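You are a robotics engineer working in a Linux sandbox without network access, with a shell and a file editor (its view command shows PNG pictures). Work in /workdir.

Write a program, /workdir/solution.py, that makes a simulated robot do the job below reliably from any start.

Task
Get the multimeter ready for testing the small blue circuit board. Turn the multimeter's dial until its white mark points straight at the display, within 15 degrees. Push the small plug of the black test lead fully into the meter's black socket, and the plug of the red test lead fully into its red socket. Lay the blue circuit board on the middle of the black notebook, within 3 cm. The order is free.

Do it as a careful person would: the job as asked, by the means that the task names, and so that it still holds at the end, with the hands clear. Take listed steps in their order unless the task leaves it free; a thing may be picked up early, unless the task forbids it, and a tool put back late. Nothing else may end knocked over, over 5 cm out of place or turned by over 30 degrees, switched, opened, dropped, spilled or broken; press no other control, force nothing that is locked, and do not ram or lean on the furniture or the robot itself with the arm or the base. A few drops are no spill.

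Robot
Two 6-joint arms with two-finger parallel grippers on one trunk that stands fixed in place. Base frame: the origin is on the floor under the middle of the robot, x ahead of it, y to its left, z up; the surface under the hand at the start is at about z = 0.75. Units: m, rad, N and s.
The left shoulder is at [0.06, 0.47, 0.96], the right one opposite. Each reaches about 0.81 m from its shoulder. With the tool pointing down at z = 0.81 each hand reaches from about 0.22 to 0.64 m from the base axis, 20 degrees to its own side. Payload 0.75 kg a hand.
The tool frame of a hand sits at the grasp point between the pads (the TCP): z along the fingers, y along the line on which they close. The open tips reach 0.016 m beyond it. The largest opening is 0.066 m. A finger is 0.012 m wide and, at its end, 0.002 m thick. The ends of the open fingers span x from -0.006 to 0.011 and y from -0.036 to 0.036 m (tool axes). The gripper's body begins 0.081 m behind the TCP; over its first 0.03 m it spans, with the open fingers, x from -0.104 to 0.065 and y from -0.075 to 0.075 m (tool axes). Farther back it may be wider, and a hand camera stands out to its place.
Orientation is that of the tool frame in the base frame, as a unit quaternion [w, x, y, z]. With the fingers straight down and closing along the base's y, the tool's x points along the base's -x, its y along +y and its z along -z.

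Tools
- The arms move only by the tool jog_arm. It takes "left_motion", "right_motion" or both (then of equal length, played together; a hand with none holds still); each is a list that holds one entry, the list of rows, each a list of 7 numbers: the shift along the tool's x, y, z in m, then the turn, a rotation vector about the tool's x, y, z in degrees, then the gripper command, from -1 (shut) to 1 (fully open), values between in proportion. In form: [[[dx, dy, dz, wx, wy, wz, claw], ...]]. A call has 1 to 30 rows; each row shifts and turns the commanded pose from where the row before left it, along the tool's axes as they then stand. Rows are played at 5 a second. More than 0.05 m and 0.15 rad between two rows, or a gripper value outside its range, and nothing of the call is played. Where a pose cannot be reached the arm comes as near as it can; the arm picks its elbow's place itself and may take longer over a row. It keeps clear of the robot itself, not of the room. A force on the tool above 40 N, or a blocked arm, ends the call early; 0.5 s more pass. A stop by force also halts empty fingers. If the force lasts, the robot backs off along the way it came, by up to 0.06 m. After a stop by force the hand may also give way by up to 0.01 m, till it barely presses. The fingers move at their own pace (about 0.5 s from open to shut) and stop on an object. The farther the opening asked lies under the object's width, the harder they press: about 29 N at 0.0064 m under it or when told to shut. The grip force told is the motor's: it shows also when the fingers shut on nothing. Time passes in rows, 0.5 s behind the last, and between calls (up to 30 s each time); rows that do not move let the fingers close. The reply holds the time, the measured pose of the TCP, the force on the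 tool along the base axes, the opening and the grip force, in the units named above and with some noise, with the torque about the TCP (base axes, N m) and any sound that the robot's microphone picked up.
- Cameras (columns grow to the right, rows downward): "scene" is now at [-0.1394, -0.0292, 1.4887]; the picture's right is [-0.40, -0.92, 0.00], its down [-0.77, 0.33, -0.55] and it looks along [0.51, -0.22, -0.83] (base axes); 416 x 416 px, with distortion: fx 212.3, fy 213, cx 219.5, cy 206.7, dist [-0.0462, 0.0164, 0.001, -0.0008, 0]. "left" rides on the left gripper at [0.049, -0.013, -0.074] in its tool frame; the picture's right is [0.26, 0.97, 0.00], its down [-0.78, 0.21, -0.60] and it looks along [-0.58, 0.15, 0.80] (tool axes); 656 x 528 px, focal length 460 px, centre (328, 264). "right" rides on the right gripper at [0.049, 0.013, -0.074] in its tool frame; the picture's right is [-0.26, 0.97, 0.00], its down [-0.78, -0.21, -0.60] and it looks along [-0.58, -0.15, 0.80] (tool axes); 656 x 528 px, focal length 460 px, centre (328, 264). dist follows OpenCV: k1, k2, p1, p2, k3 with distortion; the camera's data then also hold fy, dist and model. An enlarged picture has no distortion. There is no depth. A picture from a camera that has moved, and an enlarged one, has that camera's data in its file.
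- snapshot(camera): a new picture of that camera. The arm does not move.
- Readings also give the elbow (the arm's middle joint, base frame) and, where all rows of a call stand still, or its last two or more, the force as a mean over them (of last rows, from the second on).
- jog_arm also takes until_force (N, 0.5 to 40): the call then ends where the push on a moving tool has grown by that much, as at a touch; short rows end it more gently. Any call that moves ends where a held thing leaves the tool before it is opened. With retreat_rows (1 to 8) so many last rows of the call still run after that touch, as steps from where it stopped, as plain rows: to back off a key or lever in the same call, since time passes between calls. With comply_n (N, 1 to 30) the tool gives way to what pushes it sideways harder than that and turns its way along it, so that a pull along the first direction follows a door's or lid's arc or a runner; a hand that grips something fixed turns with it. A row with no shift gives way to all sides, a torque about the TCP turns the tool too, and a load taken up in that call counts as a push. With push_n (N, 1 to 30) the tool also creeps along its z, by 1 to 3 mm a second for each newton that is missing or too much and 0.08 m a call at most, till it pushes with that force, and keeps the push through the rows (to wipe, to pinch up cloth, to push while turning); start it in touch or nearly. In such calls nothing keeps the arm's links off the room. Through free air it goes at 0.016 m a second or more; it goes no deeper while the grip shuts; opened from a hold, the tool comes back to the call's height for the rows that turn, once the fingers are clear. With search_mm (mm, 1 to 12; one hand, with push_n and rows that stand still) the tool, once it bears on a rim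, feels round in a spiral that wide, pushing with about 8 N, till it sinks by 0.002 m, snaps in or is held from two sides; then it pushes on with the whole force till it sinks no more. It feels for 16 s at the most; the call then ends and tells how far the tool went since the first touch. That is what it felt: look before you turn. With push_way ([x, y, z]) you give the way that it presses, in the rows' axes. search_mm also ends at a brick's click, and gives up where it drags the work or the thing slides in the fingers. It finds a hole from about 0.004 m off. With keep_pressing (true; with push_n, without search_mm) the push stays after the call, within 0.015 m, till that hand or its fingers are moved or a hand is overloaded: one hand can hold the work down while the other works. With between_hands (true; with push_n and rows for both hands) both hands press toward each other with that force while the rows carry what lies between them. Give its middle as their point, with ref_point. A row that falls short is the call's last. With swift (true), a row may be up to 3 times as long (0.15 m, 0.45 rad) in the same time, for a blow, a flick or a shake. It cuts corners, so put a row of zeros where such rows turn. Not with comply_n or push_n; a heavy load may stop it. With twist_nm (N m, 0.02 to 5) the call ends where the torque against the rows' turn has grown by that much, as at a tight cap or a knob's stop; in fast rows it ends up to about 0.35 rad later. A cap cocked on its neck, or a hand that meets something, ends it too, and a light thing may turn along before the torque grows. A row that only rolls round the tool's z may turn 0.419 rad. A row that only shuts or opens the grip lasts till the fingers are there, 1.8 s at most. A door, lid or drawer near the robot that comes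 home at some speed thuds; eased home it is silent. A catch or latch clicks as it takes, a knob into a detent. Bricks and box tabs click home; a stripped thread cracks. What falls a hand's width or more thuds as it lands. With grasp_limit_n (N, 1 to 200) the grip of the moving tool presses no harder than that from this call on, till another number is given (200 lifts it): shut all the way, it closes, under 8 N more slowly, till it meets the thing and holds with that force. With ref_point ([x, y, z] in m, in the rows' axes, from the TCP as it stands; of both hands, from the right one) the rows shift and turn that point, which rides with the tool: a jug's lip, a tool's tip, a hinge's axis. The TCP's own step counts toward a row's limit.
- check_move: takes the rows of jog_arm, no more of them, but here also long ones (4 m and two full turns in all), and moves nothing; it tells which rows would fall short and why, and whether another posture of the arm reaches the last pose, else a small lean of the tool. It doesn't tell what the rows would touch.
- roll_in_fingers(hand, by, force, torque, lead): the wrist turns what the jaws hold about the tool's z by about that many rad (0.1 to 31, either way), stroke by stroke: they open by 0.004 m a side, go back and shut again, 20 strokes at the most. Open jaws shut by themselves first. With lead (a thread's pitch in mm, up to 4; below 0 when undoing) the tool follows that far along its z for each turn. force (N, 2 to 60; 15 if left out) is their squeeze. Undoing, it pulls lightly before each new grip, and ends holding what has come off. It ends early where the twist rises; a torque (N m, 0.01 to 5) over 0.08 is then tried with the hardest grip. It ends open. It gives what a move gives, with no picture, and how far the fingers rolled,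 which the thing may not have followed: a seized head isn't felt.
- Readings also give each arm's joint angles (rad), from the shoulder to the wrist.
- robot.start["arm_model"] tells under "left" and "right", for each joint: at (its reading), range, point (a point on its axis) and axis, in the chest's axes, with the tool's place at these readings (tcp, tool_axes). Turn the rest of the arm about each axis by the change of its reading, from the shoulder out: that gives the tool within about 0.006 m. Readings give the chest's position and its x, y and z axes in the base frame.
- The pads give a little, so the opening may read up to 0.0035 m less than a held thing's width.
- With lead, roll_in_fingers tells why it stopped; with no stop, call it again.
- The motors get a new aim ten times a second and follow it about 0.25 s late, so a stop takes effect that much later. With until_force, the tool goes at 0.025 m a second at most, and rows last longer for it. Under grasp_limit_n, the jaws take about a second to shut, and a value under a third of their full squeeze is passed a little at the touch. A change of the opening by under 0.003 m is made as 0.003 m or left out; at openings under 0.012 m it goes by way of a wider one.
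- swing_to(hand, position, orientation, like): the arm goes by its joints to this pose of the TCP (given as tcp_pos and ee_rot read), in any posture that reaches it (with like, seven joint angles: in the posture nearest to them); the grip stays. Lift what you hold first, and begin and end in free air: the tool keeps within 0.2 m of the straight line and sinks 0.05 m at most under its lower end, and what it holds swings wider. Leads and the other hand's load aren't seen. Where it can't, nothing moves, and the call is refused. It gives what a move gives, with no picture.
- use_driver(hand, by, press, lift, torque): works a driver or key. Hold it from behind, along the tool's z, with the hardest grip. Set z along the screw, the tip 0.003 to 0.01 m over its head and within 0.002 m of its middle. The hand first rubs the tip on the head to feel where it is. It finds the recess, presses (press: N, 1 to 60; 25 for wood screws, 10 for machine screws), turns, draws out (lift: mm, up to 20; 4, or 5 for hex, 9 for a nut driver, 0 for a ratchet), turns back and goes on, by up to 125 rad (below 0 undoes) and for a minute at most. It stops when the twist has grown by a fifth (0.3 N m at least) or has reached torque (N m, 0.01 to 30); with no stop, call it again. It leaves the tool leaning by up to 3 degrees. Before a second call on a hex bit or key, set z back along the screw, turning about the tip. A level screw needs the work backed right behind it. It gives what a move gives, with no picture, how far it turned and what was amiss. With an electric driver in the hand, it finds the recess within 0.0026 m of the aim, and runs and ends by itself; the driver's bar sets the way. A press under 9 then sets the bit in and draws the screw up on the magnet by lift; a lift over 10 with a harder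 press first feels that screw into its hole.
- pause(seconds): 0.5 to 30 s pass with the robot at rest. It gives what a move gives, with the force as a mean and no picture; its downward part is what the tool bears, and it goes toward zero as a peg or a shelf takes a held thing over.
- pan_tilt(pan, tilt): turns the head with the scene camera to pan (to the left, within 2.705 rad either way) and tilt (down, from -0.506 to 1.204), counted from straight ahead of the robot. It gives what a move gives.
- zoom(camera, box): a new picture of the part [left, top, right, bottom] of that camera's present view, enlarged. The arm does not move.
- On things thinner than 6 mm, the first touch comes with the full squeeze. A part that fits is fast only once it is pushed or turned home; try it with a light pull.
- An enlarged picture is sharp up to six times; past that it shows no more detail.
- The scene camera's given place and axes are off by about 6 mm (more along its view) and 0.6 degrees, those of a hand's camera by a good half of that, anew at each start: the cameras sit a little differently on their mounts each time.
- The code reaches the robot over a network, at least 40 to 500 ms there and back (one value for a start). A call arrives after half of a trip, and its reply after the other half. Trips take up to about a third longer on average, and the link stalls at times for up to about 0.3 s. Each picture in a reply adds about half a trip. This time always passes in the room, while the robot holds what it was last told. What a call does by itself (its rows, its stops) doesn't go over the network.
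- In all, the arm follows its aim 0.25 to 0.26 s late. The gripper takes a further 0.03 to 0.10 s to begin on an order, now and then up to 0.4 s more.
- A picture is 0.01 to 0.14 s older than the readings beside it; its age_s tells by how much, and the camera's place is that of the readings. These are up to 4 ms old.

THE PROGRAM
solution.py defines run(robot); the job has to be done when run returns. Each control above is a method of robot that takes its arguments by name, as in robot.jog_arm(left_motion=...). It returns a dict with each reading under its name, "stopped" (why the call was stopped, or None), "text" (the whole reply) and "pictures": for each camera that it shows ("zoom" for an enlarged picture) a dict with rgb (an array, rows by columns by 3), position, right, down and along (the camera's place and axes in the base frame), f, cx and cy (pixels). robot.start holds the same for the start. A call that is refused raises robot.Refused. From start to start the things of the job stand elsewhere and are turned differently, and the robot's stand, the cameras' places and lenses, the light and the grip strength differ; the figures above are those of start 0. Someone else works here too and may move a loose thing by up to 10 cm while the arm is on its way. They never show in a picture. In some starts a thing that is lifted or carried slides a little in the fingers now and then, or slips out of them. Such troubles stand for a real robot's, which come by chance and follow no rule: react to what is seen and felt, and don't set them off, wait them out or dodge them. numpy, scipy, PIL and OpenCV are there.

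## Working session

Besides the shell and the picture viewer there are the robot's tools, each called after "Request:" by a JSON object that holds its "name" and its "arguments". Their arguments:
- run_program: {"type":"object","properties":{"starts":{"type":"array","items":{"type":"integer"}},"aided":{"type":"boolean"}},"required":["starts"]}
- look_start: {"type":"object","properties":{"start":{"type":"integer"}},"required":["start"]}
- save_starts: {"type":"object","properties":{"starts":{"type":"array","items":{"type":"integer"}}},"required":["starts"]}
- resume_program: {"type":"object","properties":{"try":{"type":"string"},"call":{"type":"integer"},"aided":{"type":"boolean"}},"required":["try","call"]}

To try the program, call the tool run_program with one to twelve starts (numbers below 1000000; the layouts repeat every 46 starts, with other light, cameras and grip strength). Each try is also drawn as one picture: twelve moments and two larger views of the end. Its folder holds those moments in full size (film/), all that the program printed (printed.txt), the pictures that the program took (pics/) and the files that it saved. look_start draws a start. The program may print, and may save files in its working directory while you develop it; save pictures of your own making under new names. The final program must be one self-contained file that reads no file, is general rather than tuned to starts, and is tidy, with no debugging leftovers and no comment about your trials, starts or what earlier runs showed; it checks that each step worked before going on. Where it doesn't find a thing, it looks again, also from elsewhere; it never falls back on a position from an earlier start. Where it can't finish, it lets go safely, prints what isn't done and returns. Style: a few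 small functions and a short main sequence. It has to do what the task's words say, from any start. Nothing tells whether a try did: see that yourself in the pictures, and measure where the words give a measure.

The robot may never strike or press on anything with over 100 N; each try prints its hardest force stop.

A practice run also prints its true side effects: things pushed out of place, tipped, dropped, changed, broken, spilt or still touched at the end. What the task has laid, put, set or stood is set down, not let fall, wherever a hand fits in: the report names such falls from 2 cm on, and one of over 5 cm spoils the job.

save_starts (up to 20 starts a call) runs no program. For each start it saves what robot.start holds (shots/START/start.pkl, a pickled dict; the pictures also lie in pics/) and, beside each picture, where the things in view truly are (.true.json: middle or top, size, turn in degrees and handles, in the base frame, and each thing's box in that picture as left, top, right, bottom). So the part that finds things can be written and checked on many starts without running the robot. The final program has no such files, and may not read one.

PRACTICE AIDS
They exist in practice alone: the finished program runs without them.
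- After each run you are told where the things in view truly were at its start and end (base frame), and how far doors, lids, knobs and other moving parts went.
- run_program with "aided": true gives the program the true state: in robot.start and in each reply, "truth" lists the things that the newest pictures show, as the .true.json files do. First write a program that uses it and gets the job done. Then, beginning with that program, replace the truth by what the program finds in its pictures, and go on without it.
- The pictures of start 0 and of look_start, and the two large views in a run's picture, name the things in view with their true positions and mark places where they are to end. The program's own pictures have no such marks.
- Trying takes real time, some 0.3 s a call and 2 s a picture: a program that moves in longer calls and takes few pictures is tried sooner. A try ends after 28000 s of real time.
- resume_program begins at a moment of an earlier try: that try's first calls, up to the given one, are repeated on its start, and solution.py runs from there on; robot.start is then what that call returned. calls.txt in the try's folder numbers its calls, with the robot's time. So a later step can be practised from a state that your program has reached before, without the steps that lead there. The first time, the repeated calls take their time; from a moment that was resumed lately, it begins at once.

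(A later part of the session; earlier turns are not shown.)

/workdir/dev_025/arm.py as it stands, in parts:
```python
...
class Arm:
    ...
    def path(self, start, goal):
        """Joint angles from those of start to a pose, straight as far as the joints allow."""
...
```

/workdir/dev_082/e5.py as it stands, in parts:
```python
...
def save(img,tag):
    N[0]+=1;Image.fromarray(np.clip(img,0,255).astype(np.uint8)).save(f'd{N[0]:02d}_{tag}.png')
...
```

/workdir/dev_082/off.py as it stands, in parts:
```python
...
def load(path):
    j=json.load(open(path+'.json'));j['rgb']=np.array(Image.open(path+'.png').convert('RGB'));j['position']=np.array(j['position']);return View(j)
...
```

View /workdir/pics/m.png

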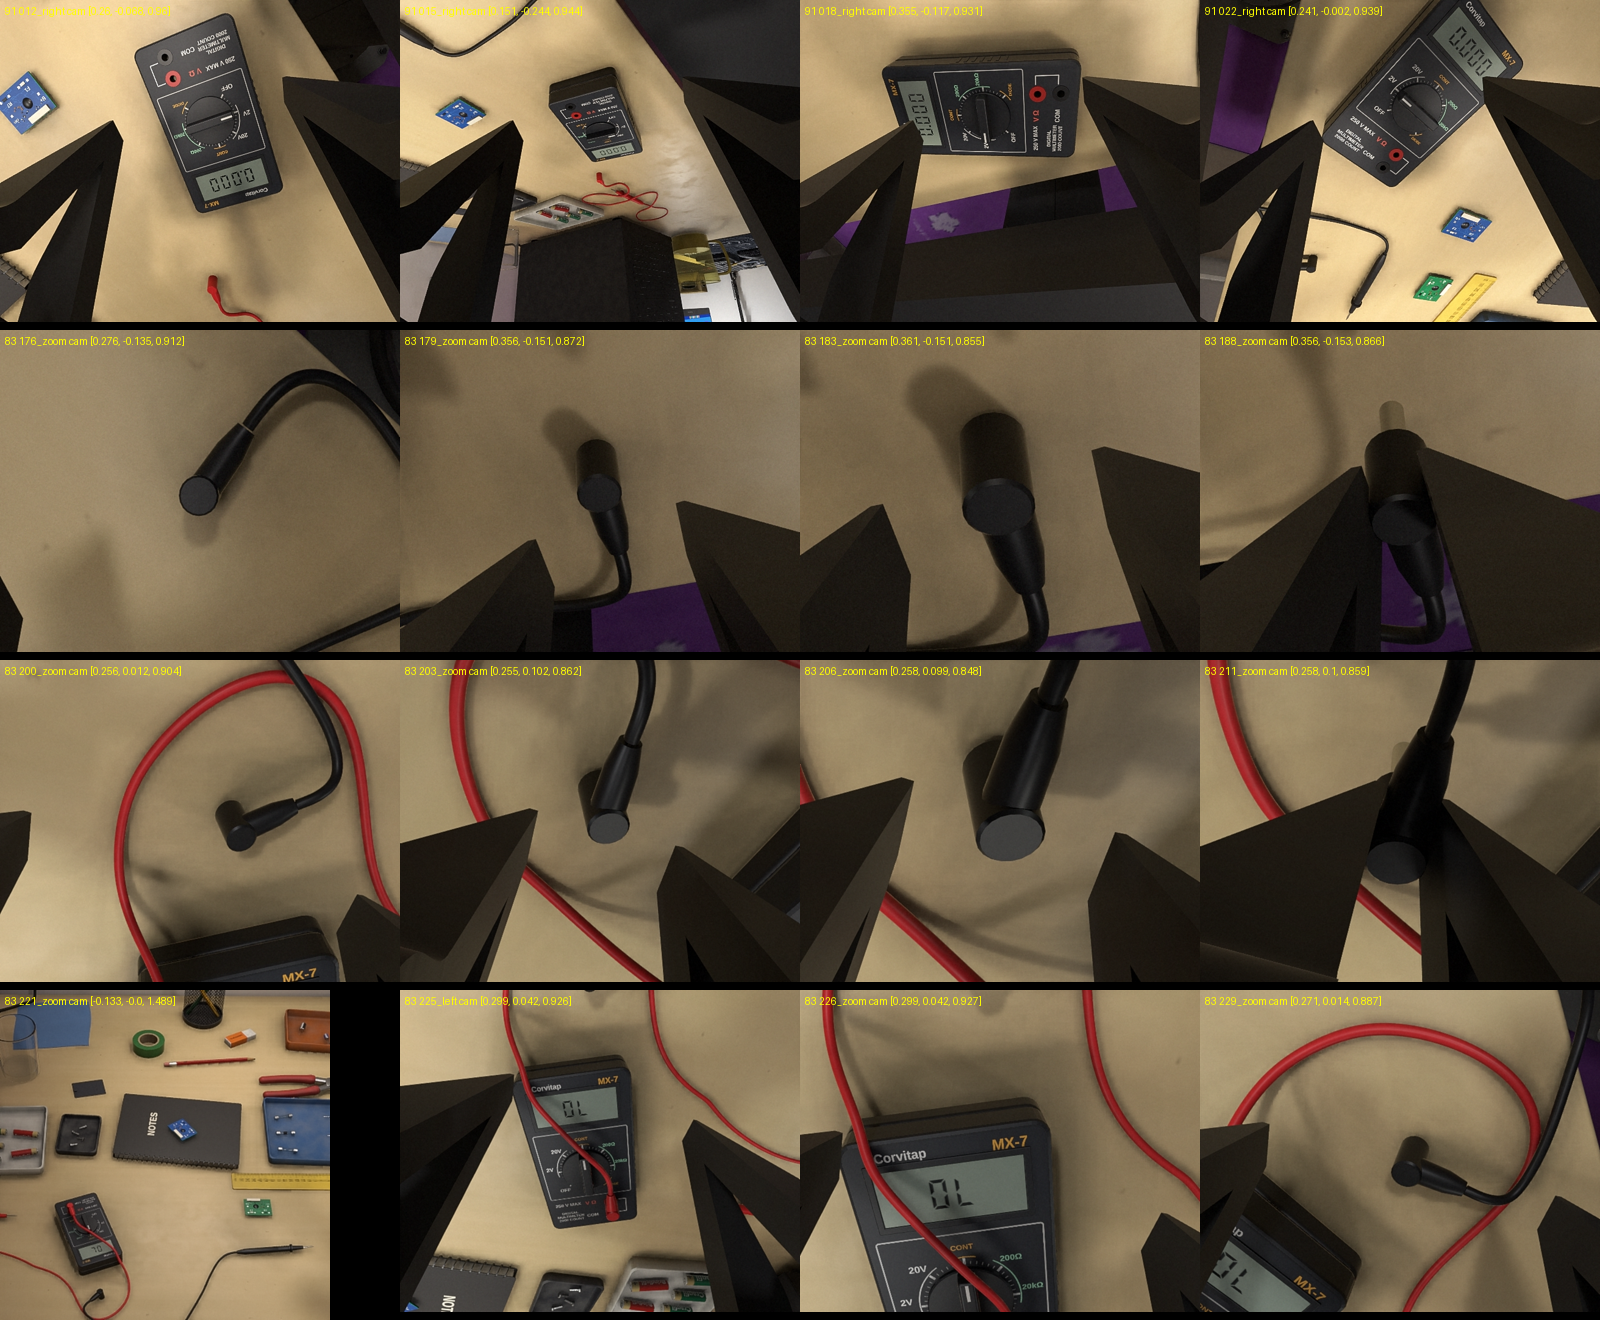

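```bash
cd /workdir && sed -n 1,50p solution.py; echo ...; grep -nE "open\(|pickle|truth|trace|keep\(|dbg|start ?[0-9]|trial|earlier run|sleep|print\(" solution.py; echo; grep -n "#" solution.py | cut -c1-150; cmp solution.py runs/084_start91/solution.py && echo same
```

```text
"""Gets the multimeter ready: turns its dial to the display, plugs in both test leads, and lays the blue
circuit board on the notebook. The main sequence is `run`, at the end.

Each step looks first, does the next thing that is needed, and is repeated till it sees its work done.
Things are found with the head's camera and measured with a hand's camera. Poses are 4 x 4 matrices in
the base frame; lengths are in m, joint angles in rad and other angles in degrees.
"""
import re
from contextlib import suppress
from itertools import product

import cv2
import numpy as np
from scipy.ndimage import gaussian_filter1d
from scipy.optimize import least_squares
from scipy.spatial.transform import Rotation

MM = 0.001
DESK = 0.75
UP = np.array([0.0, 0.0, 1.0])
PLATE_EDGE, PLATE_TOP = 0.18, 0.83  # x and z of the front edge of the robot's own plate


class Trouble(Exception):
    """A step went wrong and may be tried again."""


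def cheapest(options, lack):
    """Of tuples that begin with a cost, the rest of the cheapest."""
    options = sorted(options, key=lambda option: option[0])
    if not options:
        raise Trouble(lack)
    return options[0][1:]


def least(options):
    """The cost of the cheapest of such tuples, or a high one where there is none."""
    return min([option[0] for option in options] + [10])


# ---- Geometry ----


def frame(origin=(0, 0, 0), axes=np.eye(3)):
    pose = np.eye(4)
    pose[:3, :3], pose[:3, 3] = axes, origin
    return pose


def turn(axis, degrees):
...
1741:        print(f"Trouble: {trouble}.")
1770:    print("Not done: " + ", ".join(left) + "." if left else "All done.")

21:PLATE_EDGE, PLATE_TOP = 0.18, 0.83  # x and z of the front edge of the robot's own plate
41:# ---- Geometry ----
154:# ---- Seeing the multimeter ----
156:# The meter's frame lies in its face, on the dial's axis, with y toward the display.
161:STEADY = (0.003, 0.003, 0.001, 0.007, 0.007, 0.02)  # how far its pose may change from one look to the next
163:# What is printed on the meter: word, left, right, foot and top in tenths of a mm from the dial's axis.
305:# ---- Outlines of the fingers and of other bodies ----
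406:# ---- Seeing things by their colour ----
413:# Bodies are lists of convex parts. A plug's frame lies under its body, with x along its sleeve and lead.
418:NECK = np.array([0, 0, 11 * MM])  # where the sleeve meets the body
422:COVER = DESK + 13 * MM  # the top of the notebook
473:# ---- Seeing a plug from near by ----
565:# ---- Moving an arm ----
567:JOINTS = [0, 1, 3, 4, 5, 6]  # the readings that belong to the six joints
569:REACH = 0.59  # from the shoulder to the wrist
570:TIP = np.array([2.8, 0.0, 16.0]) * MM  # the middle of the shut fingertips, in the tool's frame
573:# For each joint: how far its command leads it at rest, how much farther when it moves, and N m per rad.
577:HAND = np.vstack([grid((-0.104, 0.065, 9), (-0.075, 0.075, 8), (-0.081, -0.16, 3)),  # the gripper's body
578:                  grid((0.03, 0.07, 3), (-0.03, 0.03, 3), (-0.058, 0, 1))])  # its camera
887:# ---- The desk and the two arms ----
1077:# ---- Turning the dial ----
1122:# ---- Laying the board ----
1300:# ---- Plugging in the leads ----
1302:AWAY = {"red": 90, "black": -90}  # the heading on the meter that leads away from the other socket
1303:MEETING = DESK + 0.065  # the height at which one hand passes a plug to the other
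1731:# ---- The job ----
same
```

Request:
{"name": "run_program", "arguments": {"starts": [230,231,232,233,234,235,236,237,238,239,240,241]}}

```text
start 230: the program ran to its end; ended at 453 s after 201 calls; force stops 0; side effects: none; picture: runs/085_start230/film.png
truly, at the start (base frame, m): range dial middle [0.349, -0.048, 0.78], turned to 45.0 degrees (shut 0.0, open 270.0); multimeter middle [0.353, -0.048, 0.763], turned -95.0 degrees; salvaged circuit board middle [0.3, -0.166, 0.754], turned -109.0 degrees; notebook middle [0.59, -0.138, 0.756], turned -90.0 degrees; spare circuit board middle [0.37, -0.24, 0.754], turned -90.0 degrees; test probe middle [0.292, -0.26, 0.755], turned -90.0 degrees; ruler middle [0.426, -0.36, 0.751], turned -90.0 degrees; glass fuse middle [0.492, -0.303, 0.757], turned -98.0 degrees; blown fuse middle [0.532, -0.304, 0.757], turned -88.0 degrees; power resistor middle [0.486, -0.408, 0.758], turned -84.0 degrees; parts tray middle [0.535, -0.37, 0.758], turned -92.0 degrees; power resistor middle [0.53, -0.41, 0.758], turned -89.0 degrees; glass fuse middle [0.572, -0.305, 0.757], turned -78.0 degrees; steel parts dish middle [0.3, -0.48, 0.771], turned -90.0 degrees; test lead middle [0.244, 0.162, 0.743]; test lead middle [0.27, -0.082, 0.753]
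truly, at the end (base frame, m): range dial middle [0.347, -0.052, 0.78], turned to 134.9 degrees (shut 0.0, open 270.0); test lead plug middle [0.292, -0.063, 0.784], turned 15.0 degrees; multimeter middle [0.351, -0.052, 0.763], turned -95.0 degrees; test lead plug middle [0.315, -0.058, 0.784], turned -125.0 degrees; salvaged circuit board middle [0.584, -0.143, 0.767], turned -62.0 degrees; notebook middle [0.589, -0.137, 0.756], turned -90.0 degrees; test probe middle [0.29, -0.263, 0.755], turned -82.0 degrees; spare circuit board middle [0.37, -0.24, 0.754], turned -90.0 degrees; test probe middle [0.348, 0.19, 0.755], turned -90.0 degrees; steel parts dish middle [0.3, -0.48, 0.771], turned -90.0 degrees; test lead middle [0.276, 0.146, 0.755]; ruler middle [0.426, -0.36, 0.751], turned -90.0 degrees; small battery middle [0.461, 0.196, 0.759], turned -87.0 degrees; glass fuse middle [0.492, -0.303, 0.757], turned -98.0 degrees; power resistor middle [0.486, -0.408, 0.758], turned -84.0 degrees; test lead middle [0.253, -0.063, 0.756]
truly, parts that move: range dial turns from 0 (shut) to 270 (open) degrees: 45 at the start, 44.3 to 134.9 on the way, 134.9 at the end
All done.

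start 231: the program ran to its end; ended at 421 s after 227 calls; force stops 0; side effects: none; picture: runs/085_start231/film.png
truly, at the start (base frame, m): range dial middle [0.417, 0.065, 0.78], turned to 45.0 degrees (shut 0.0, open 270.0); test lead plug middle [0.3, 0.027, 0.757], turned 80.0 degrees; multimeter middle [0.417, 0.069, 0.763], turned 4.0 degrees; test lead plug middle [0.38, -0.029, 0.757], turned -94.0 degrees; salvaged circuit board middle [0.42, -0.127, 0.754], turned -109.0 degrees; notebook middle [0.583, -0.048, 0.756], turned -89.0 degrees; test lead middle [0.35, 0.198, 0.752]; test probe middle [0.403, 0.24, 0.755], turned -89.0 degrees; small battery middle [0.529, 0.188, 0.759], turned -78.0 degrees; test probe middle [0.341, -0.21, 0.756], turned -90.0 degrees; small battery middle [0.511, 0.246, 0.759], turned -87.0 degrees; case screw middle [0.552, 0.107, 0.756], turned 50.0 degrees; case screw middle [0.566, 0.097, 0.756], turned -50.0 degrees; screw tray middle [0.575, 0.1, 0.756], turned -94.0 degrees; small battery middle [0.545, 0.245, 0.759], turned -91.0 degrees; case screw middle [0.579, 0.106, 0.756], turned 5.0 degrees
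truly, at the end (base frame, m): range dial middle [0.416, 0.063, 0.78], turned to 135.0 degrees (shut 0.0, open 270.0); test lead plug middle [0.429, 0.012, 0.784], turned 51.0 degrees; multimeter middle [0.416, 0.067, 0.763], turned 3.0 degrees; test lead plug middle [0.428, 0.034, 0.784], turned -42.0 degrees; salvaged circuit board middle [0.586, -0.049, 0.767], turned -141.0 degrees; notebook middle [0.583, -0.049, 0.756], turned -89.0 degrees; steel parts dish middle [0.35, -0.43, 0.771], turned -90.0 degrees; test lead middle [0.353, 0.202, 0.755]; test probe middle [0.342, -0.21, 0.755], turned -89.0 degrees; test probe middle [0.403, 0.24, 0.755], turned -89.0 degrees; spare circuit board middle [0.42, -0.19, 0.754], turned -90.0 degrees; ruler middle [0.476, -0.31, 0.751], turned -90.0 degrees; small battery middle [0.511, 0.246, 0.759], turned -87.0 degrees; power resistor middle [0.536, -0.358, 0.758], turned -84.0 degrees; small battery middle [0.545, 0.245, 0.759], turned -91.0 degrees; glass fuse middle [0.542, -0.253, 0.757], turned -98.0 degrees
truly, parts that move: range dial turns from 0 (shut) to 270 (open) degrees: 45 at the start, 44.7 to 135 on the way, 135 at the end
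All done.

start 232: the program ran to its end; ended at 418 s after 201 calls; force stops 0; side effects: none; picture: runs/085_start232/film.png
truly, at the start (base frame, m): range dial middle [0.366, -0.05, 0.78], turned to 45.0 degrees (shut 0.0, open 270.0); multimeter middle [0.37, -0.05, 0.763], turned -90.0 degrees; salvaged circuit board middle [0.346, -0.128, 0.754], turned 168.0 degrees; notebook middle [0.603, -0.176, 0.756], turned -180.0 degrees; test probe middle [0.352, 0.14, 0.755], turned -90.0 degrees; test lead middle [0.297, 0.144, 0.752]; small battery middle [0.461, 0.146, 0.759], turned -87.0 degrees; small battery middle [0.479, 0.088, 0.759], turned -78.0 degrees; test lead middle [0.279, -0.054, 0.754]; spare circuit board middle [0.37, -0.29, 0.754], turned -90.0 degrees; small battery middle [0.495, 0.145, 0.759], turned -91.0 degrees; case screw middle [0.502, 0.007, 0.756], turned 50.0 degrees; battery tray middle [0.51, 0.12, 0.758], turned -88.0 degrees; small battery middle [0.524, 0.089, 0.759], turned -98.0 degrees; test probe middle [0.288, -0.31, 0.755], turned -90.0 degrees; small battery middle [0.529, 0.145, 0.759], turned -95.0 degrees
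truly, at the end (base frame, m): range dial middle [0.361, -0.052, 0.78], turned to 135.0 degrees (shut 0.0, open 270.0); test lead plug middle [0.307, -0.066, 0.784], turned 11.0 degrees; multimeter middle [0.365, -0.052, 0.763], turned -91.0 degrees; test lead plug middle [0.327, -0.06, 0.784], turned -93.0 degrees; salvaged circuit board middle [0.595, -0.178, 0.767], turned -152.0 degrees; notebook middle [0.602, -0.175, 0.756], turned -180.0 degrees; test probe middle [0.288, -0.31, 0.755], turned -90.0 degrees; spare circuit board middle [0.37, -0.29, 0.754], turned -90.0 degrees; test lead middle [0.303, 0.139, 0.755]; test probe middle [0.352, 0.14, 0.755], turned -90.0 degrees; ruler middle [0.426, -0.41, 0.751], turned -90.0 degrees; steel parts dish middle [0.3, -0.53, 0.771], turned -90.0 degrees; glass fuse middle [0.492, -0.353, 0.757], turned -98.0 degrees; plastic jug middle [0.384, 0.587, 0.818], turned -10.0 degrees; computer tower middle [0.601, 0.367, 0.935], turned -90.0 degrees; power resistor middle [0.486, -0.458, 0.758], turned -84.0 degrees
truly, parts that move: range dial turns from 0 (shut) to 270 (open) degrees: 45 at the start, 45 to 135.6 on the way, 135 at the end
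All done.

start 233: the program ran to its end; ended at 442 s after 207 calls; force stops 0; side effects: none; picture: runs/085_start233/film.png
truly, at the start (base frame, m): range dial middle [0.28, -0.019, 0.78], turned to 45.0 degrees (shut 0.0, open 270.0); test lead plug middle [0.408, -0.117, 0.758], turned 94.0 degrees; multimeter middle [0.276, -0.019, 0.763], turned 95.0 degrees; salvaged circuit board middle [0.39, -0.036, 0.754], turned -16.0 degrees; notebook middle [0.56, -0.13, 0.756], turned -90.0 degrees; test lead middle [0.285, -0.018, 0.758]; test probe middle [0.348, 0.19, 0.755], turned -90.0 degrees; test lead middle [0.285, 0.225, 0.753]; spare circuit board middle [0.37, -0.24, 0.754], turned -90.0 degrees; test probe middle [0.292, -0.26, 0.755], turned -89.0 degrees; small battery middle [0.479, 0.138, 0.759], turned -78.0 degrees; ruler middle [0.426, -0.36, 0.751], turned -90.0 degrees; glass fuse middle [0.492, -0.303, 0.757], turned -98.0 degrees; small battery middle [0.461, 0.196, 0.759], turned -87.0 degrees; case screw middle [0.502, 0.057, 0.756], turned 50.0 degrees; blown fuse middle [0.532, -0.304, 0.757], turned -88.0 degrees
truly, at the end (base frame, m): range dial middle [0.277, -0.02, 0.78], turned to 135.0 degrees (shut 0.0, open 270.0); test lead plug middle [0.33, -0.001, 0.784], turned -176.0 degrees; multimeter middle [0.273, -0.02, 0.763], turned 95.0 degrees; test lead plug middle [0.305, 0.001, 0.784], turned -39.0 degrees; salvaged circuit board middle [0.552, -0.131, 0.767], turned -56.0 degrees; notebook middle [0.56, -0.13, 0.756], turned -90.0 degrees; test probe middle [0.292, -0.26, 0.755], turned -89.0 degrees; test lead middle [0.3, 0.203, 0.755]; spare circuit board middle [0.37, -0.24, 0.754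], turned -90.0 degrees; steel parts dish middle [0.3, -0.48, 0.771], turned -90.0 degrees; test probe middle [0.348, 0.19, 0.755], turned -90.0 degrees; ruler middle [0.426, -0.36, 0.751], turned -90.0 degrees; glass fuse middle [0.492, -0.303, 0.757], turned -98.0 degrees; small battery middle [0.461, 0.196, 0.759], turned -87.0 degrees; power resistor middle [0.486, -0.408, 0.758], turned -84.0 degrees; small battery middle [0.495, 0.195, 0.759], turned -91.0 degrees
truly, parts that move: range dial turns from 0 (shut) to 270 (open) degrees: 45 at the start, 44.8 to 135 on the way, 135 at the end
All done.

start 234: the program ran to its end; ended at 504 s after 295 calls; force stops 1, the hardest at 40 N; side effects: none; picture: runs/085_start234/film.png
truly, at the start (base frame, m): range dial middle [0.293, 0.041, 0.78], turned to 45.0 degrees (shut 0.0, open 270.0); test lead plug middle [0.408, -0.195, 0.757], turned 59.0 degrees; multimeter middle [0.297, 0.042, 0.763], turned -83.0 degrees; test lead plug middle [0.445, 0.1, 0.757], turned -105.0 degrees; salvaged circuit board middle [0.281, -0.157, 0.754], turned 53.0 degrees; notebook middle [0.609, -0.122, 0.756], turned 10.0 degrees; test probe middle [0.342, -0.26, 0.755], turned -90.0 degrees; test probe middle [0.402, 0.19, 0.755], turned -90.0 degrees; spare circuit board middle [0.42, -0.24, 0.754], turned -90.0 degrees; test lead middle [0.416, 0.233, 0.757]; test lead middle [0.322, -0.042, 0.752]; small battery middle [0.511, 0.196, 0.759], turned -87.0 degrees; small battery middle [0.529, 0.138, 0.759], turned -78.0 degrees; ruler middle [0.476, -0.36, 0.751], turned -90.0 degrees; glass fuse middle [0.542, -0.303, 0.757], turned -98.0 degrees; small battery middle [0.545, 0.195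, 0.759], turned -91.0 degrees
truly, at the end (base frame, m): range dial middle [0.291, 0.041, 0.78], turned to 135.0 degrees (shut 0.0, open 270.0); test lead plug middle [0.244, 0.016, 0.784], turned 87.0 degrees; multimeter middle [0.295, 0.042, 0.763], turned -83.0 degrees; test lead plug middle [0.264, 0.023, 0.784], turned -178.0 degrees; salvaged circuit board middle [0.604, -0.12, 0.767], turned -57.0 degrees; notebook middle [0.609, -0.122, 0.756], turned 10.0 degrees; test probe middle [0.342, -0.259, 0.755], turned -88.0 degrees; test lead middle [0.309, 0.181, 0.764]; steel parts dish middle [0.35, -0.48, 0.771], turned -90.0 degrees; test probe middle [0.402, 0.19, 0.755], turned -90.0 degrees; spare circuit board middle [0.42, -0.24, 0.754], turned -90.0 degrees; ruler middle [0.476, -0.36, 0.751], turned -90.0 degrees; small battery middle [0.511, 0.196, 0.759], turned -87.0 degrees; glass fuse middle [0.542, -0.303, 0.757], turned -98.0 degrees; small battery middle [0.545, 0.195, 0.759], turned -91.0 degrees; test lead middle [0.298, -0.002, 0.754]
truly, parts that move: range dial turns from 0 (shut) to 270 (open) degrees: 45 at the start, 43.8 to 135 on the way, 135 at the end
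All done.

start 235: the program ran to its end; ended at 513 s after 236 calls; force stops 0; side effects: none; picture: runs/085_start235/film.png
truly, at the start (base frame, m): range dial middle [0.415, -0.021, 0.78], turned to 45.0 degrees (shut 0.0, open 270.0); multimeter middle [0.416, -0.017, 0.763], turned -20.0 degrees; salvaged circuit board middle [0.433, -0.126, 0.754], turned 111.0 degrees; notebook middle [0.627, -0.116, 0.756], turned -112.0 degrees; test probe middle [0.342, -0.26, 0.755], turned -90.0 degrees; spare circuit board middle [0.42, -0.24, 0.754], turned -90.0 degrees; test probe middle [0.398, 0.19, 0.755], turned -90.0 degrees; ruler middle [0.476, -0.36, 0.751], turned -90.0 degrees; test lead middle [0.304, 0.242, 0.75]; glass fuse middle [0.542, -0.303, 0.757], turned -98.0 degrees; small battery middle [0.511, 0.196, 0.759], turned -87.0 degrees; small battery middle [0.529, 0.138, 0.759], turned -78.0 degrees; blown fuse middle [0.582, -0.304, 0.757], turned -88.0 degrees; test lead middle [0.255, -0.049, 0.743]; power resistor middle [0.536, -0.408, 0.758], turned -84.0 degrees; steel parts dish middle [0.35, -0.48, 0.771], turned -90.0 degrees
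truly, at the end (base frame, m): range dial middle [0.413, -0.026, 0.78], turned to 135.0 degrees (shut 0.0, open 270.0); test lead plug middle [0.411, -0.082, 0.784], turned 72.0 degrees; multimeter middle [0.414, -0.023, 0.763], turned -17.0 degrees; test lead plug middle [0.422, -0.065, 0.784], turned 164.0 degrees; salvaged circuit board middle [0.63, -0.11, 0.767], turned 31.0 degrees; notebook middle [0.627, -0.116, 0.756], turned -112.0 degrees; test probe middle [0.342, -0.26, 0.755], turned -90.0 degrees; steel parts dish middle [0.35, -0.48, 0.771], turned -90.0 degrees; test probe middle [0.398, 0.19, 0.755], turned -90.0 degrees; spare circuit board middle [0.42, -0.24, 0.754], turned -90.0 degrees; ruler middle [0.476, -0.36, 0.751], turned -90.0 degrees; small battery middle [0.511, 0.196, 0.759], turned -87.0 degrees; test lead middle [0.261, -0.043, 0.742]; test lead middle [0.397, 0.057, 0.771]; glass fuse middle [0.542, -0.303, 0.757], turned -98.0 degrees; power resistor middle [0.536, -0.408, 0.758], turned -84.0 degrees
truly, parts that move: range dial turns from 0 (shut) to 270 (open) degrees: 45 at the start, 44.5 to 135.3 on the way, 135 at the end
All done.

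start 236: the program ran to its end; ended at 426 s after 201 calls; force stops 0; side effects: none; picture: runs/085_start236/film.png
truly, at the start (base frame, m): range dial middle [0.306, 0.128, 0.78], turned to 45.0 degrees (shut 0.0, open 270.0); multimeter middle [0.308, 0.132, 0.763], turned -29.0 degrees; salvaged circuit board middle [0.364, -0.047, 0.754], turned 32.0 degrees; notebook middle [0.52, 0.014, 0.756], turned -92.0 degrees; test probe middle [0.352, 0.29, 0.755], turned -90.0 degrees; small battery middle [0.479, 0.238, 0.759], turned -78.0 degrees; small battery middle [0.461, 0.296, 0.759], turned -87.0 degrees; test lead middle [0.344, 0.351, 0.754]; case screw middle [0.502, 0.157, 0.756], turned 50.0 degrees; small battery middle [0.495, 0.295, 0.759], turned -91.0 degrees; small battery middle [0.524, 0.239, 0.759], turned -98.0 degrees; battery tray middle [0.51, 0.27, 0.758], turned -88.0 degrees; case screw middle [0.516, 0.147, 0.756], turned -50.0 degrees; test probe middle [0.291, -0.16, 0.756], turned -90.0 degrees; case screw middle [0.529, 0.156, 0.756], turned 5.0 degrees; screw tray middle [0.525, 0.15, 0.756], turned -94.0 degrees
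truly, at the end (base frame, m): range dial middle [0.302, 0.128, 0.78], turned to 135.0 degrees (shut 0.0, open 270.0); test lead plug middle [0.288, 0.074, 0.784], turned 76.0 degrees; multimeter middle [0.304, 0.131, 0.763], turned -31.0 degrees; test lead plug middle [0.298, 0.097, 0.784], turned -107.0 degrees; salvaged circuit board middle [0.516, 0.012, 0.767], turned 44.0 degrees; notebook middle [0.52, 0.014, 0.756], turned -92.0 degrees; steel parts dish middle [0.3, -0.38, 0.771], turned -90.0 degrees; test lead middle [0.325, 0.331, 0.757]; test probe middle [0.347, 0.29, 0.755], turned -91.0 degrees; test probe middle [0.292, -0.16, 0.755], turned -89.0 degrees; ruler middle [0.426, -0.26, 0.751], turned -90.0 degrees; small battery middle [0.461, 0.296, 0.759], turned -87.0 degrees; spare circuit board middle [0.37, -0.14, 0.754], turned -90.0 degrees; power resistor middle [0.486, -0.308, 0.758], turned -84.0 degrees; small battery middle [0.479, 0.238, 0.759], turned -78.0 degrees; small battery middle [0.495, 0.295, 0.759], turned -91.0 degrees
truly, parts that move: range dial turns from 0 (shut) to 270 (open) degrees: 45 at the start, 44.1 to 135 on the way, 135 at the end
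All done.

start 237: the program ran to its end; ended at 443 s after 221 calls; force stops 0; side effects: none; picture: runs/085_start237/film.png
truly, at the start (base frame, m): range dial middle [0.364, -0.011, 0.78], turned to 45.0 degrees (shut 0.0, open 270.0); multimeter middle [0.36, -0.011, 0.763], turned 96.0 degrees; salvaged circuit board middle [0.307, -0.092, 0.754], turned -103.0 degrees; notebook middle [0.561, -0.112, 0.756], turned 84.0 degrees; test probe middle [0.35, 0.24, 0.756], turned -90.0 degrees; small battery middle [0.479, 0.188, 0.759], turned -78.0 degrees; small battery middle [0.461, 0.246, 0.759], turned -87.0 degrees; test lead middle [0.297, 0.233, 0.754]; small battery middle [0.495, 0.245, 0.759], turned -91.0 degrees; case screw middle [0.502, 0.108, 0.756], turned 50.0 degrees; small battery middle [0.524, 0.189, 0.759], turned -98.0 degrees; battery tray middle [0.51, 0.22, 0.758], turned -88.0 degrees; small battery middle [0.529, 0.245, 0.759], turned -95.0 degrees; case screw middle [0.529, 0.106, 0.756], turned 5.0 degrees; screw tray middle [0.525, 0.1, 0.756], turned -94.0 degrees; case screw middle [0.543, 0.094, 0.756], turned -10.0 degrees
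truly, at the end (base frame, m): range dial middle [0.366, -0.014, 0.78], turned to 135.0 degrees (shut 0.0, open 270.0); test lead plug middle [0.411, 0.01, 0.784], turned -82.0 degrees; multimeter middle [0.362, -0.015, 0.763], turned 95.0 degrees; test lead plug middle [0.393, 0.002, 0.784], turned 9.0 degrees; salvaged circuit board middle [0.56, -0.107, 0.767], turned -143.0 degrees; notebook middle [0.561, -0.112, 0.756], turned 84.0 degrees; steel parts dish middle [0.3, -0.43, 0.771], turned -90.0 degrees; test probe middle [0.292, -0.21, 0.755], turned -89.0 degrees; test probe middle [0.35, 0.24, 0.756], turned -90.0 degrees; test lead middle [0.329, 0.212, 0.756]; spare circuit board middle [0.37, -0.19, 0.754], turned -90.0 degrees; ruler middle [0.426, -0.31, 0.751], turned -90.0 degrees; small battery middle [0.461, 0.246, 0.759], turned -87.0 degrees; power resistor middle [0.486, -0.358, 0.758], turned -84.0 degrees; glass fuse middle [0.492, -0.252, 0.757], turned -98.0 degrees; small battery middle [0.495, 0.245, 0.759], turned -91.0 degrees
truly, parts that move: range dial turns from 0 (shut) to 270 (open) degrees: 45 at the start, 45 to 135.1 on the way, 135 at the end
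All done.

start 238: the program ran to its end; ended at 621 s after 262 calls; force stops 0; side effects: none; picture: runs/085_start238/film.png
truly, at the start (base frame, m): range dial middle [0.352, 0.066, 0.78], turned to 45.0 degrees (shut 0.0, open 270.0); test lead plug middle [0.384, -0.009, 0.757], turned 13.0 degrees; multimeter middle [0.348, 0.067, 0.763], turned 82.0 degrees; salvaged circuit board middle [0.291, -0.024, 0.754], turned -119.0 degrees; notebook middle [0.574, 0.005, 0.756], turned 92.0 degrees; test probe middle [0.398, 0.29, 0.755], turned -90.0 degrees; test lead middle [0.291, 0.249, 0.741]; test probe middle [0.342, -0.16, 0.755], turned -89.0 degrees; spare circuit board middle [0.42, -0.14, 0.754], turned -90.0 degrees; small battery middle [0.529, 0.238, 0.759], turned -78.0 degrees; small battery middle [0.511, 0.296, 0.759], turned -87.0 degrees; test lead middle [0.26, 0.084, 0.752]; case screw middle [0.552, 0.157, 0.756], turned 50.0 degrees; small battery middle [0.545, 0.295, 0.759], turned -91.0 degrees; battery tray middle [0.56, 0.27, 0.758], turned -88.0 degrees; small battery middle [0.574, 0.239, 0.759], turned -98.0 degrees
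truly, at the end (base frame, m): range dial middle [0.349, 0.067, 0.78], turned to 135.0 degrees (shut 0.0, open 270.0); test lead plug middle [0.401, 0.067, 0.784], turned 109.0 degrees; multimeter middle [0.345, 0.067, 0.763], turned 80.0 degrees; test lead plug middle [0.379, 0.075, 0.784], turned -10.0 degrees; salvaged circuit board middle [0.559, 0.014, 0.767], turned -42.0 degrees; notebook middle [0.574, 0.005, 0.756], turned 92.0 degrees; steel parts dish middle [0.35, -0.38, 0.771], turned -90.0 degrees; test lead middle [0.318, 0.229, 0.757]; test probe middle [0.398, 0.29, 0.755], turned -90.0 degrees; test probe middle [0.337, -0.142, 0.755], turned -89.0 degrees; ruler middle [0.476, -0.26, 0.751], turned -90.0 degrees; test lead middle [0.309, 0.074, 0.769]; spare circuit board middle [0.42, -0.14, 0.754], turned -90.0 degrees; small battery middle [0.511, 0.296, 0.759], turned -87.0 degrees; power resistor middle [0.536, -0.308, 0.758], turned -84.0 degrees; small battery middle [0.529, 0.238, 0.759], turned -78.0 degrees
truly, parts that move: range dial turns from 0 (shut) to 270 (open) degrees: 45 at the start, 44.9 to 135 on the way, 135 at the end
Trouble: the red plug was not found.
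All done.

start 239: the program ran to its end; ended at 430 s after 218 calls; force stops 0; side effects: none; picture: runs/085_start239/film.png
truly, at the start (base frame, m): range dial middle [0.386, 0.045, 0.78], turned to 45.0 degrees (shut 0.0, open 270.0); multimeter middle [0.385, 0.041, 0.763], turned 168.0 degrees; salvaged circuit board middle [0.405, -0.08, 0.754], turned 131.0 degrees; notebook middle [0.59, -0.097, 0.756], turned -78.0 degrees; spare circuit board middle [0.37, -0.19, 0.754], turned -90.0 degrees; test probe middle [0.292, -0.21, 0.755], turned -90.0 degrees; glass fuse middle [0.492, -0.253, 0.757], turned -98.0 degrees; ruler middle [0.426, -0.31, 0.751], turned -90.0 degrees; test lead middle [0.309, 0.236, 0.752]; test probe middle [0.348, 0.24, 0.755], turned -90.0 degrees; blown fuse middle [0.532, -0.254, 0.757], turned -88.0 degrees; small battery middle [0.479, 0.188, 0.759], turned -78.0 degrees; small battery middle [0.461, 0.246, 0.759], turned -87.0 degrees; case screw middle [0.502, 0.107, 0.756], turned 50.0 degrees; case screw middle [0.516, 0.097, 0.756], turned -50.0 degrees; glass fuse middle [0.572, -0.255, 0.757], turned -78.0 degrees
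truly, at the end (base frame, m): range dial middle [0.383, 0.046, 0.78], turned to 135.0 degrees (shut 0.0, open 270.0); test lead plug middle [0.373, 0.097, 0.784], turned -12.0 degrees; multimeter middle [0.382, 0.042, 0.763], turned 169.0 degrees; test lead plug middle [0.371, 0.079, 0.784], turned 32.0 degrees; salvaged circuit board middle [0.589, -0.096, 0.767], turned 127.0 degrees; notebook middle [0.59, -0.097, 0.756], turned -78.0 degrees; steel parts dish middle [0.3, -0.43, 0.771], turned -90.0 degrees; test lead middle [0.315, 0.232, 0.756]; test probe middle [0.348, 0.24, 0.755], turned -90.0 degrees; test probe middle [0.292, -0.21, 0.755], turned -89.0 degrees; spare circuit board middle [0.37, -0.19, 0.754], turned -90.0 degrees; ruler middle [0.426, -0.31, 0.751], turned -90.0 degrees; small battery middle [0.461, 0.246, 0.759], turned -87.0 degrees; power resistor middle [0.486, -0.358, 0.758], turned -84.0 degrees; small battery middle [0.495, 0.245, 0.759], turned -91.0 degrees; glass fuse middle [0.492, -0.253, 0.757], turned -98.0 degrees
truly, parts that move: range dial turns from 0 (shut) to 270 (open) degrees: 45 at the start, 44.2 to 135.1 on the way, 135 at the end
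All done.

start 240: the program ran to its end; ended at 486 s after 232 calls; force stops 0; side effects: none; picture: runs/085_start240/film.png
truly, at the start (base frame, m): range dial middle [0.432, -0.008, 0.78], turned to 45.0 degrees (shut 0.0, open 270.0); multimeter middle [0.428, -0.008, 0.763], turned 91.0 degrees; salvaged circuit board middle [0.356, -0.157, 0.754], turned -37.0 degrees; notebook middle [0.647, -0.083, 0.756], turned -91.0 degrees; test probe middle [0.398, 0.19, 0.755], turned -90.0 degrees; test lead middle [0.315, 0.203, 0.754]; small battery middle [0.511, 0.196, 0.759], turned -87.0 degrees; small battery middle [0.529, 0.138, 0.759], turned -78.0 degrees; small battery middle [0.545, 0.195, 0.759], turned -91.0 degrees; test probe middle [0.342, -0.26, 0.755], turned -89.0 degrees; spare circuit board middle [0.42, -0.24, 0.754], turned -90.0 degrees; battery tray middle [0.56, 0.17, 0.758], turned -88.0 degrees; small battery middle [0.574, 0.139, 0.759], turned -98.0 degrees; small battery middle [0.579, 0.195, 0.759], turned -95.0 degrees; test lead middle [0.248, 0.033, 0.73]; screw tray middle [0.575, 0.05, 0.756], turned -94.0 degrees
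truly, at the end (base frame, m): range dial middle [0.43, -0.01, 0.78], turned to 135.0 degrees (shut 0.0, open 270.0); test lead plug middle [0.48, 0.01, 0.784], turned -114.0 degrees; multimeter middle [0.426, -0.01, 0.763], turned 91.0 degrees; test lead plug middle [0.458, 0.006, 0.784], turned -14.0 degrees; salvaged circuit board middle [0.643, -0.09, 0.767], turned -58.0 degrees; notebook middle [0.646, -0.084, 0.756], turned -91.0 degrees; test probe middle [0.341, -0.26, 0.755], turned -86.0 degrees; test lead middle [0.359, 0.181, 0.758]; steel parts dish middle [0.35, -0.48, 0.771], turned -90.0 degrees; test probe middle [0.398, 0.19, 0.755], turned -90.0 degrees; spare circuit board middle [0.42, -0.24, 0.754], turned -90.0 degrees; ruler middle [0.476, -0.36, 0.751], turned -90.0 degrees; small battery middle [0.511, 0.196, 0.759], turned -87.0 degrees; glass fuse middle [0.542, -0.303, 0.757], turned -98.0 degrees; small battery middle [0.545, 0.195, 0.759], turned -91.0 degrees; test lead middle [0.288, 0.009, 0.746]
truly, parts that move: range dial turns from 0 (shut) to 270 (open) degrees: 45 at the start, 45 to 135 on the way, 135 at the end; computer power button slides from 0 (shut) to 2 (open) mm: -0 at the start, -0 to -0 on the way, -0 at the end
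All done.

start 241: the program ran to its end; ended at 361 s after 196 calls; force stops 0; side effects: none; picture: runs/085_start241/film.png
truly, at the start (base frame, m): range dial middle [0.352, 0.102, 0.78], turned to 45.0 degrees (shut 0.0, open 270.0); multimeter middle [0.348, 0.103, 0.763], turned 76.0 degrees; salvaged circuit board middle [0.346, -0.042, 0.754], turned -86.0 degrees; notebook middle [0.563, -0.056, 0.756], turned 89.0 degrees; test probe middle [0.35, 0.24, 0.756], turned -90.0 degrees; small battery middle [0.461, 0.246, 0.759], turned -87.0 degrees; test lead middle [0.324, 0.301, 0.753]; spare circuit board middle [0.37, -0.19, 0.754], turned -90.0 degrees; test probe middle [0.292, -0.21, 0.755], turned -89.0 degrees; small battery middle [0.495, 0.245, 0.759], turned -91.0 degrees; small battery middle [0.479, 0.188, 0.759], turned -78.0 degrees; computer tower middle [0.601, 0.467, 0.935], turned -90.0 degrees; battery tray middle [0.51, 0.22, 0.758], turned -88.0 degrees; small battery middle [0.529, 0.245, 0.759], turned -95.0 degrees; small battery middle [0.524, 0.189, 0.759], turned -98.0 degrees; case screw middle [0.502, 0.107, 0.756], turned 50.0 degrees
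truly, at the end (base frame, m): range dial middle [0.352, 0.107, 0.78], turned to 135.0 degrees (shut 0.0, open 270.0); test lead plug middle [0.406, 0.108, 0.784], turned 148.0 degrees; multimeter middle [0.348, 0.108, 0.763], turned 79.0 degrees; test lead plug middle [0.385, 0.119, 0.784], turned -57.0 degrees; salvaged circuit board middle [0.56, -0.051, 0.767], turned -140.0 degrees; notebook middle [0.563, -0.056, 0.756], turned 89.0 degrees; steel parts dish middle [0.3, -0.43, 0.771], turned -90.0 degrees; test lead middle [0.355, 0.266, 0.755]; test probe middle [0.352, 0.24, 0.755], turned -89.0 degrees; test probe middle [0.292, -0.21, 0.755], turned -89.0 degrees; ruler middle [0.426, -0.31, 0.751], turned -90.0 degrees; spare circuit board middle [0.37, -0.19, 0.754], turned -90.0 degrees; small battery middle [0.461, 0.246, 0.759], turned -87.0 degrees; power resistor middle [0.486, -0.358, 0.758], turned -84.0 degrees; glass fuse middle [0.492, -0.253, 0.757], turned -98.0 degrees; small battery middle [0.495, 0.245, 0.759], turned -91.0 degrees
truly, parts that move: range dial turns from 0 (shut) to 270 (open) degrees: 45 at the start, 44.4 to 135 on the way, 135 at the end
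All done.
```

```bash
cd /workdir; grep -v -E "^[0-9]+ [0-9.]+ s [a-z_]+$" runs/085_start234/calls.txt | head; python3 - <<'E'
import json,glob,os
from PIL import Image,ImageDraw
def sheet(run,lo,hi,out,W=260,H=215,C=7):
    P=[p for p in sorted(glob.glob(f'runs/{run}/pics/*.png')) if lo<=int(os.path.basename(p)[:3])<=hi]
    P=[p for p in P if json.load(open(p[:-4]+'.json'))['position'][2]<1.2]
    M=Image.new('RGB',(C*W,-(-len(P)//C)*H))
    for i,p in enumerate(P):
        im=Image.open(p).convert('RGB');im.thumbnail((W,H));ImageDraw.Draw(im).text((5,5),os.path.basename(p)[:-4],fill=(255,255,0));M.paste(im,(i%C*W,i//C*H))
    M.save(out);print(len(P))
sheet('085_start234',115,340,'pics/m.png',200,165,9)
sheet('085_start238',95,200,'pics/m2.png',200,165,9)
E
```

```text
56
34
```

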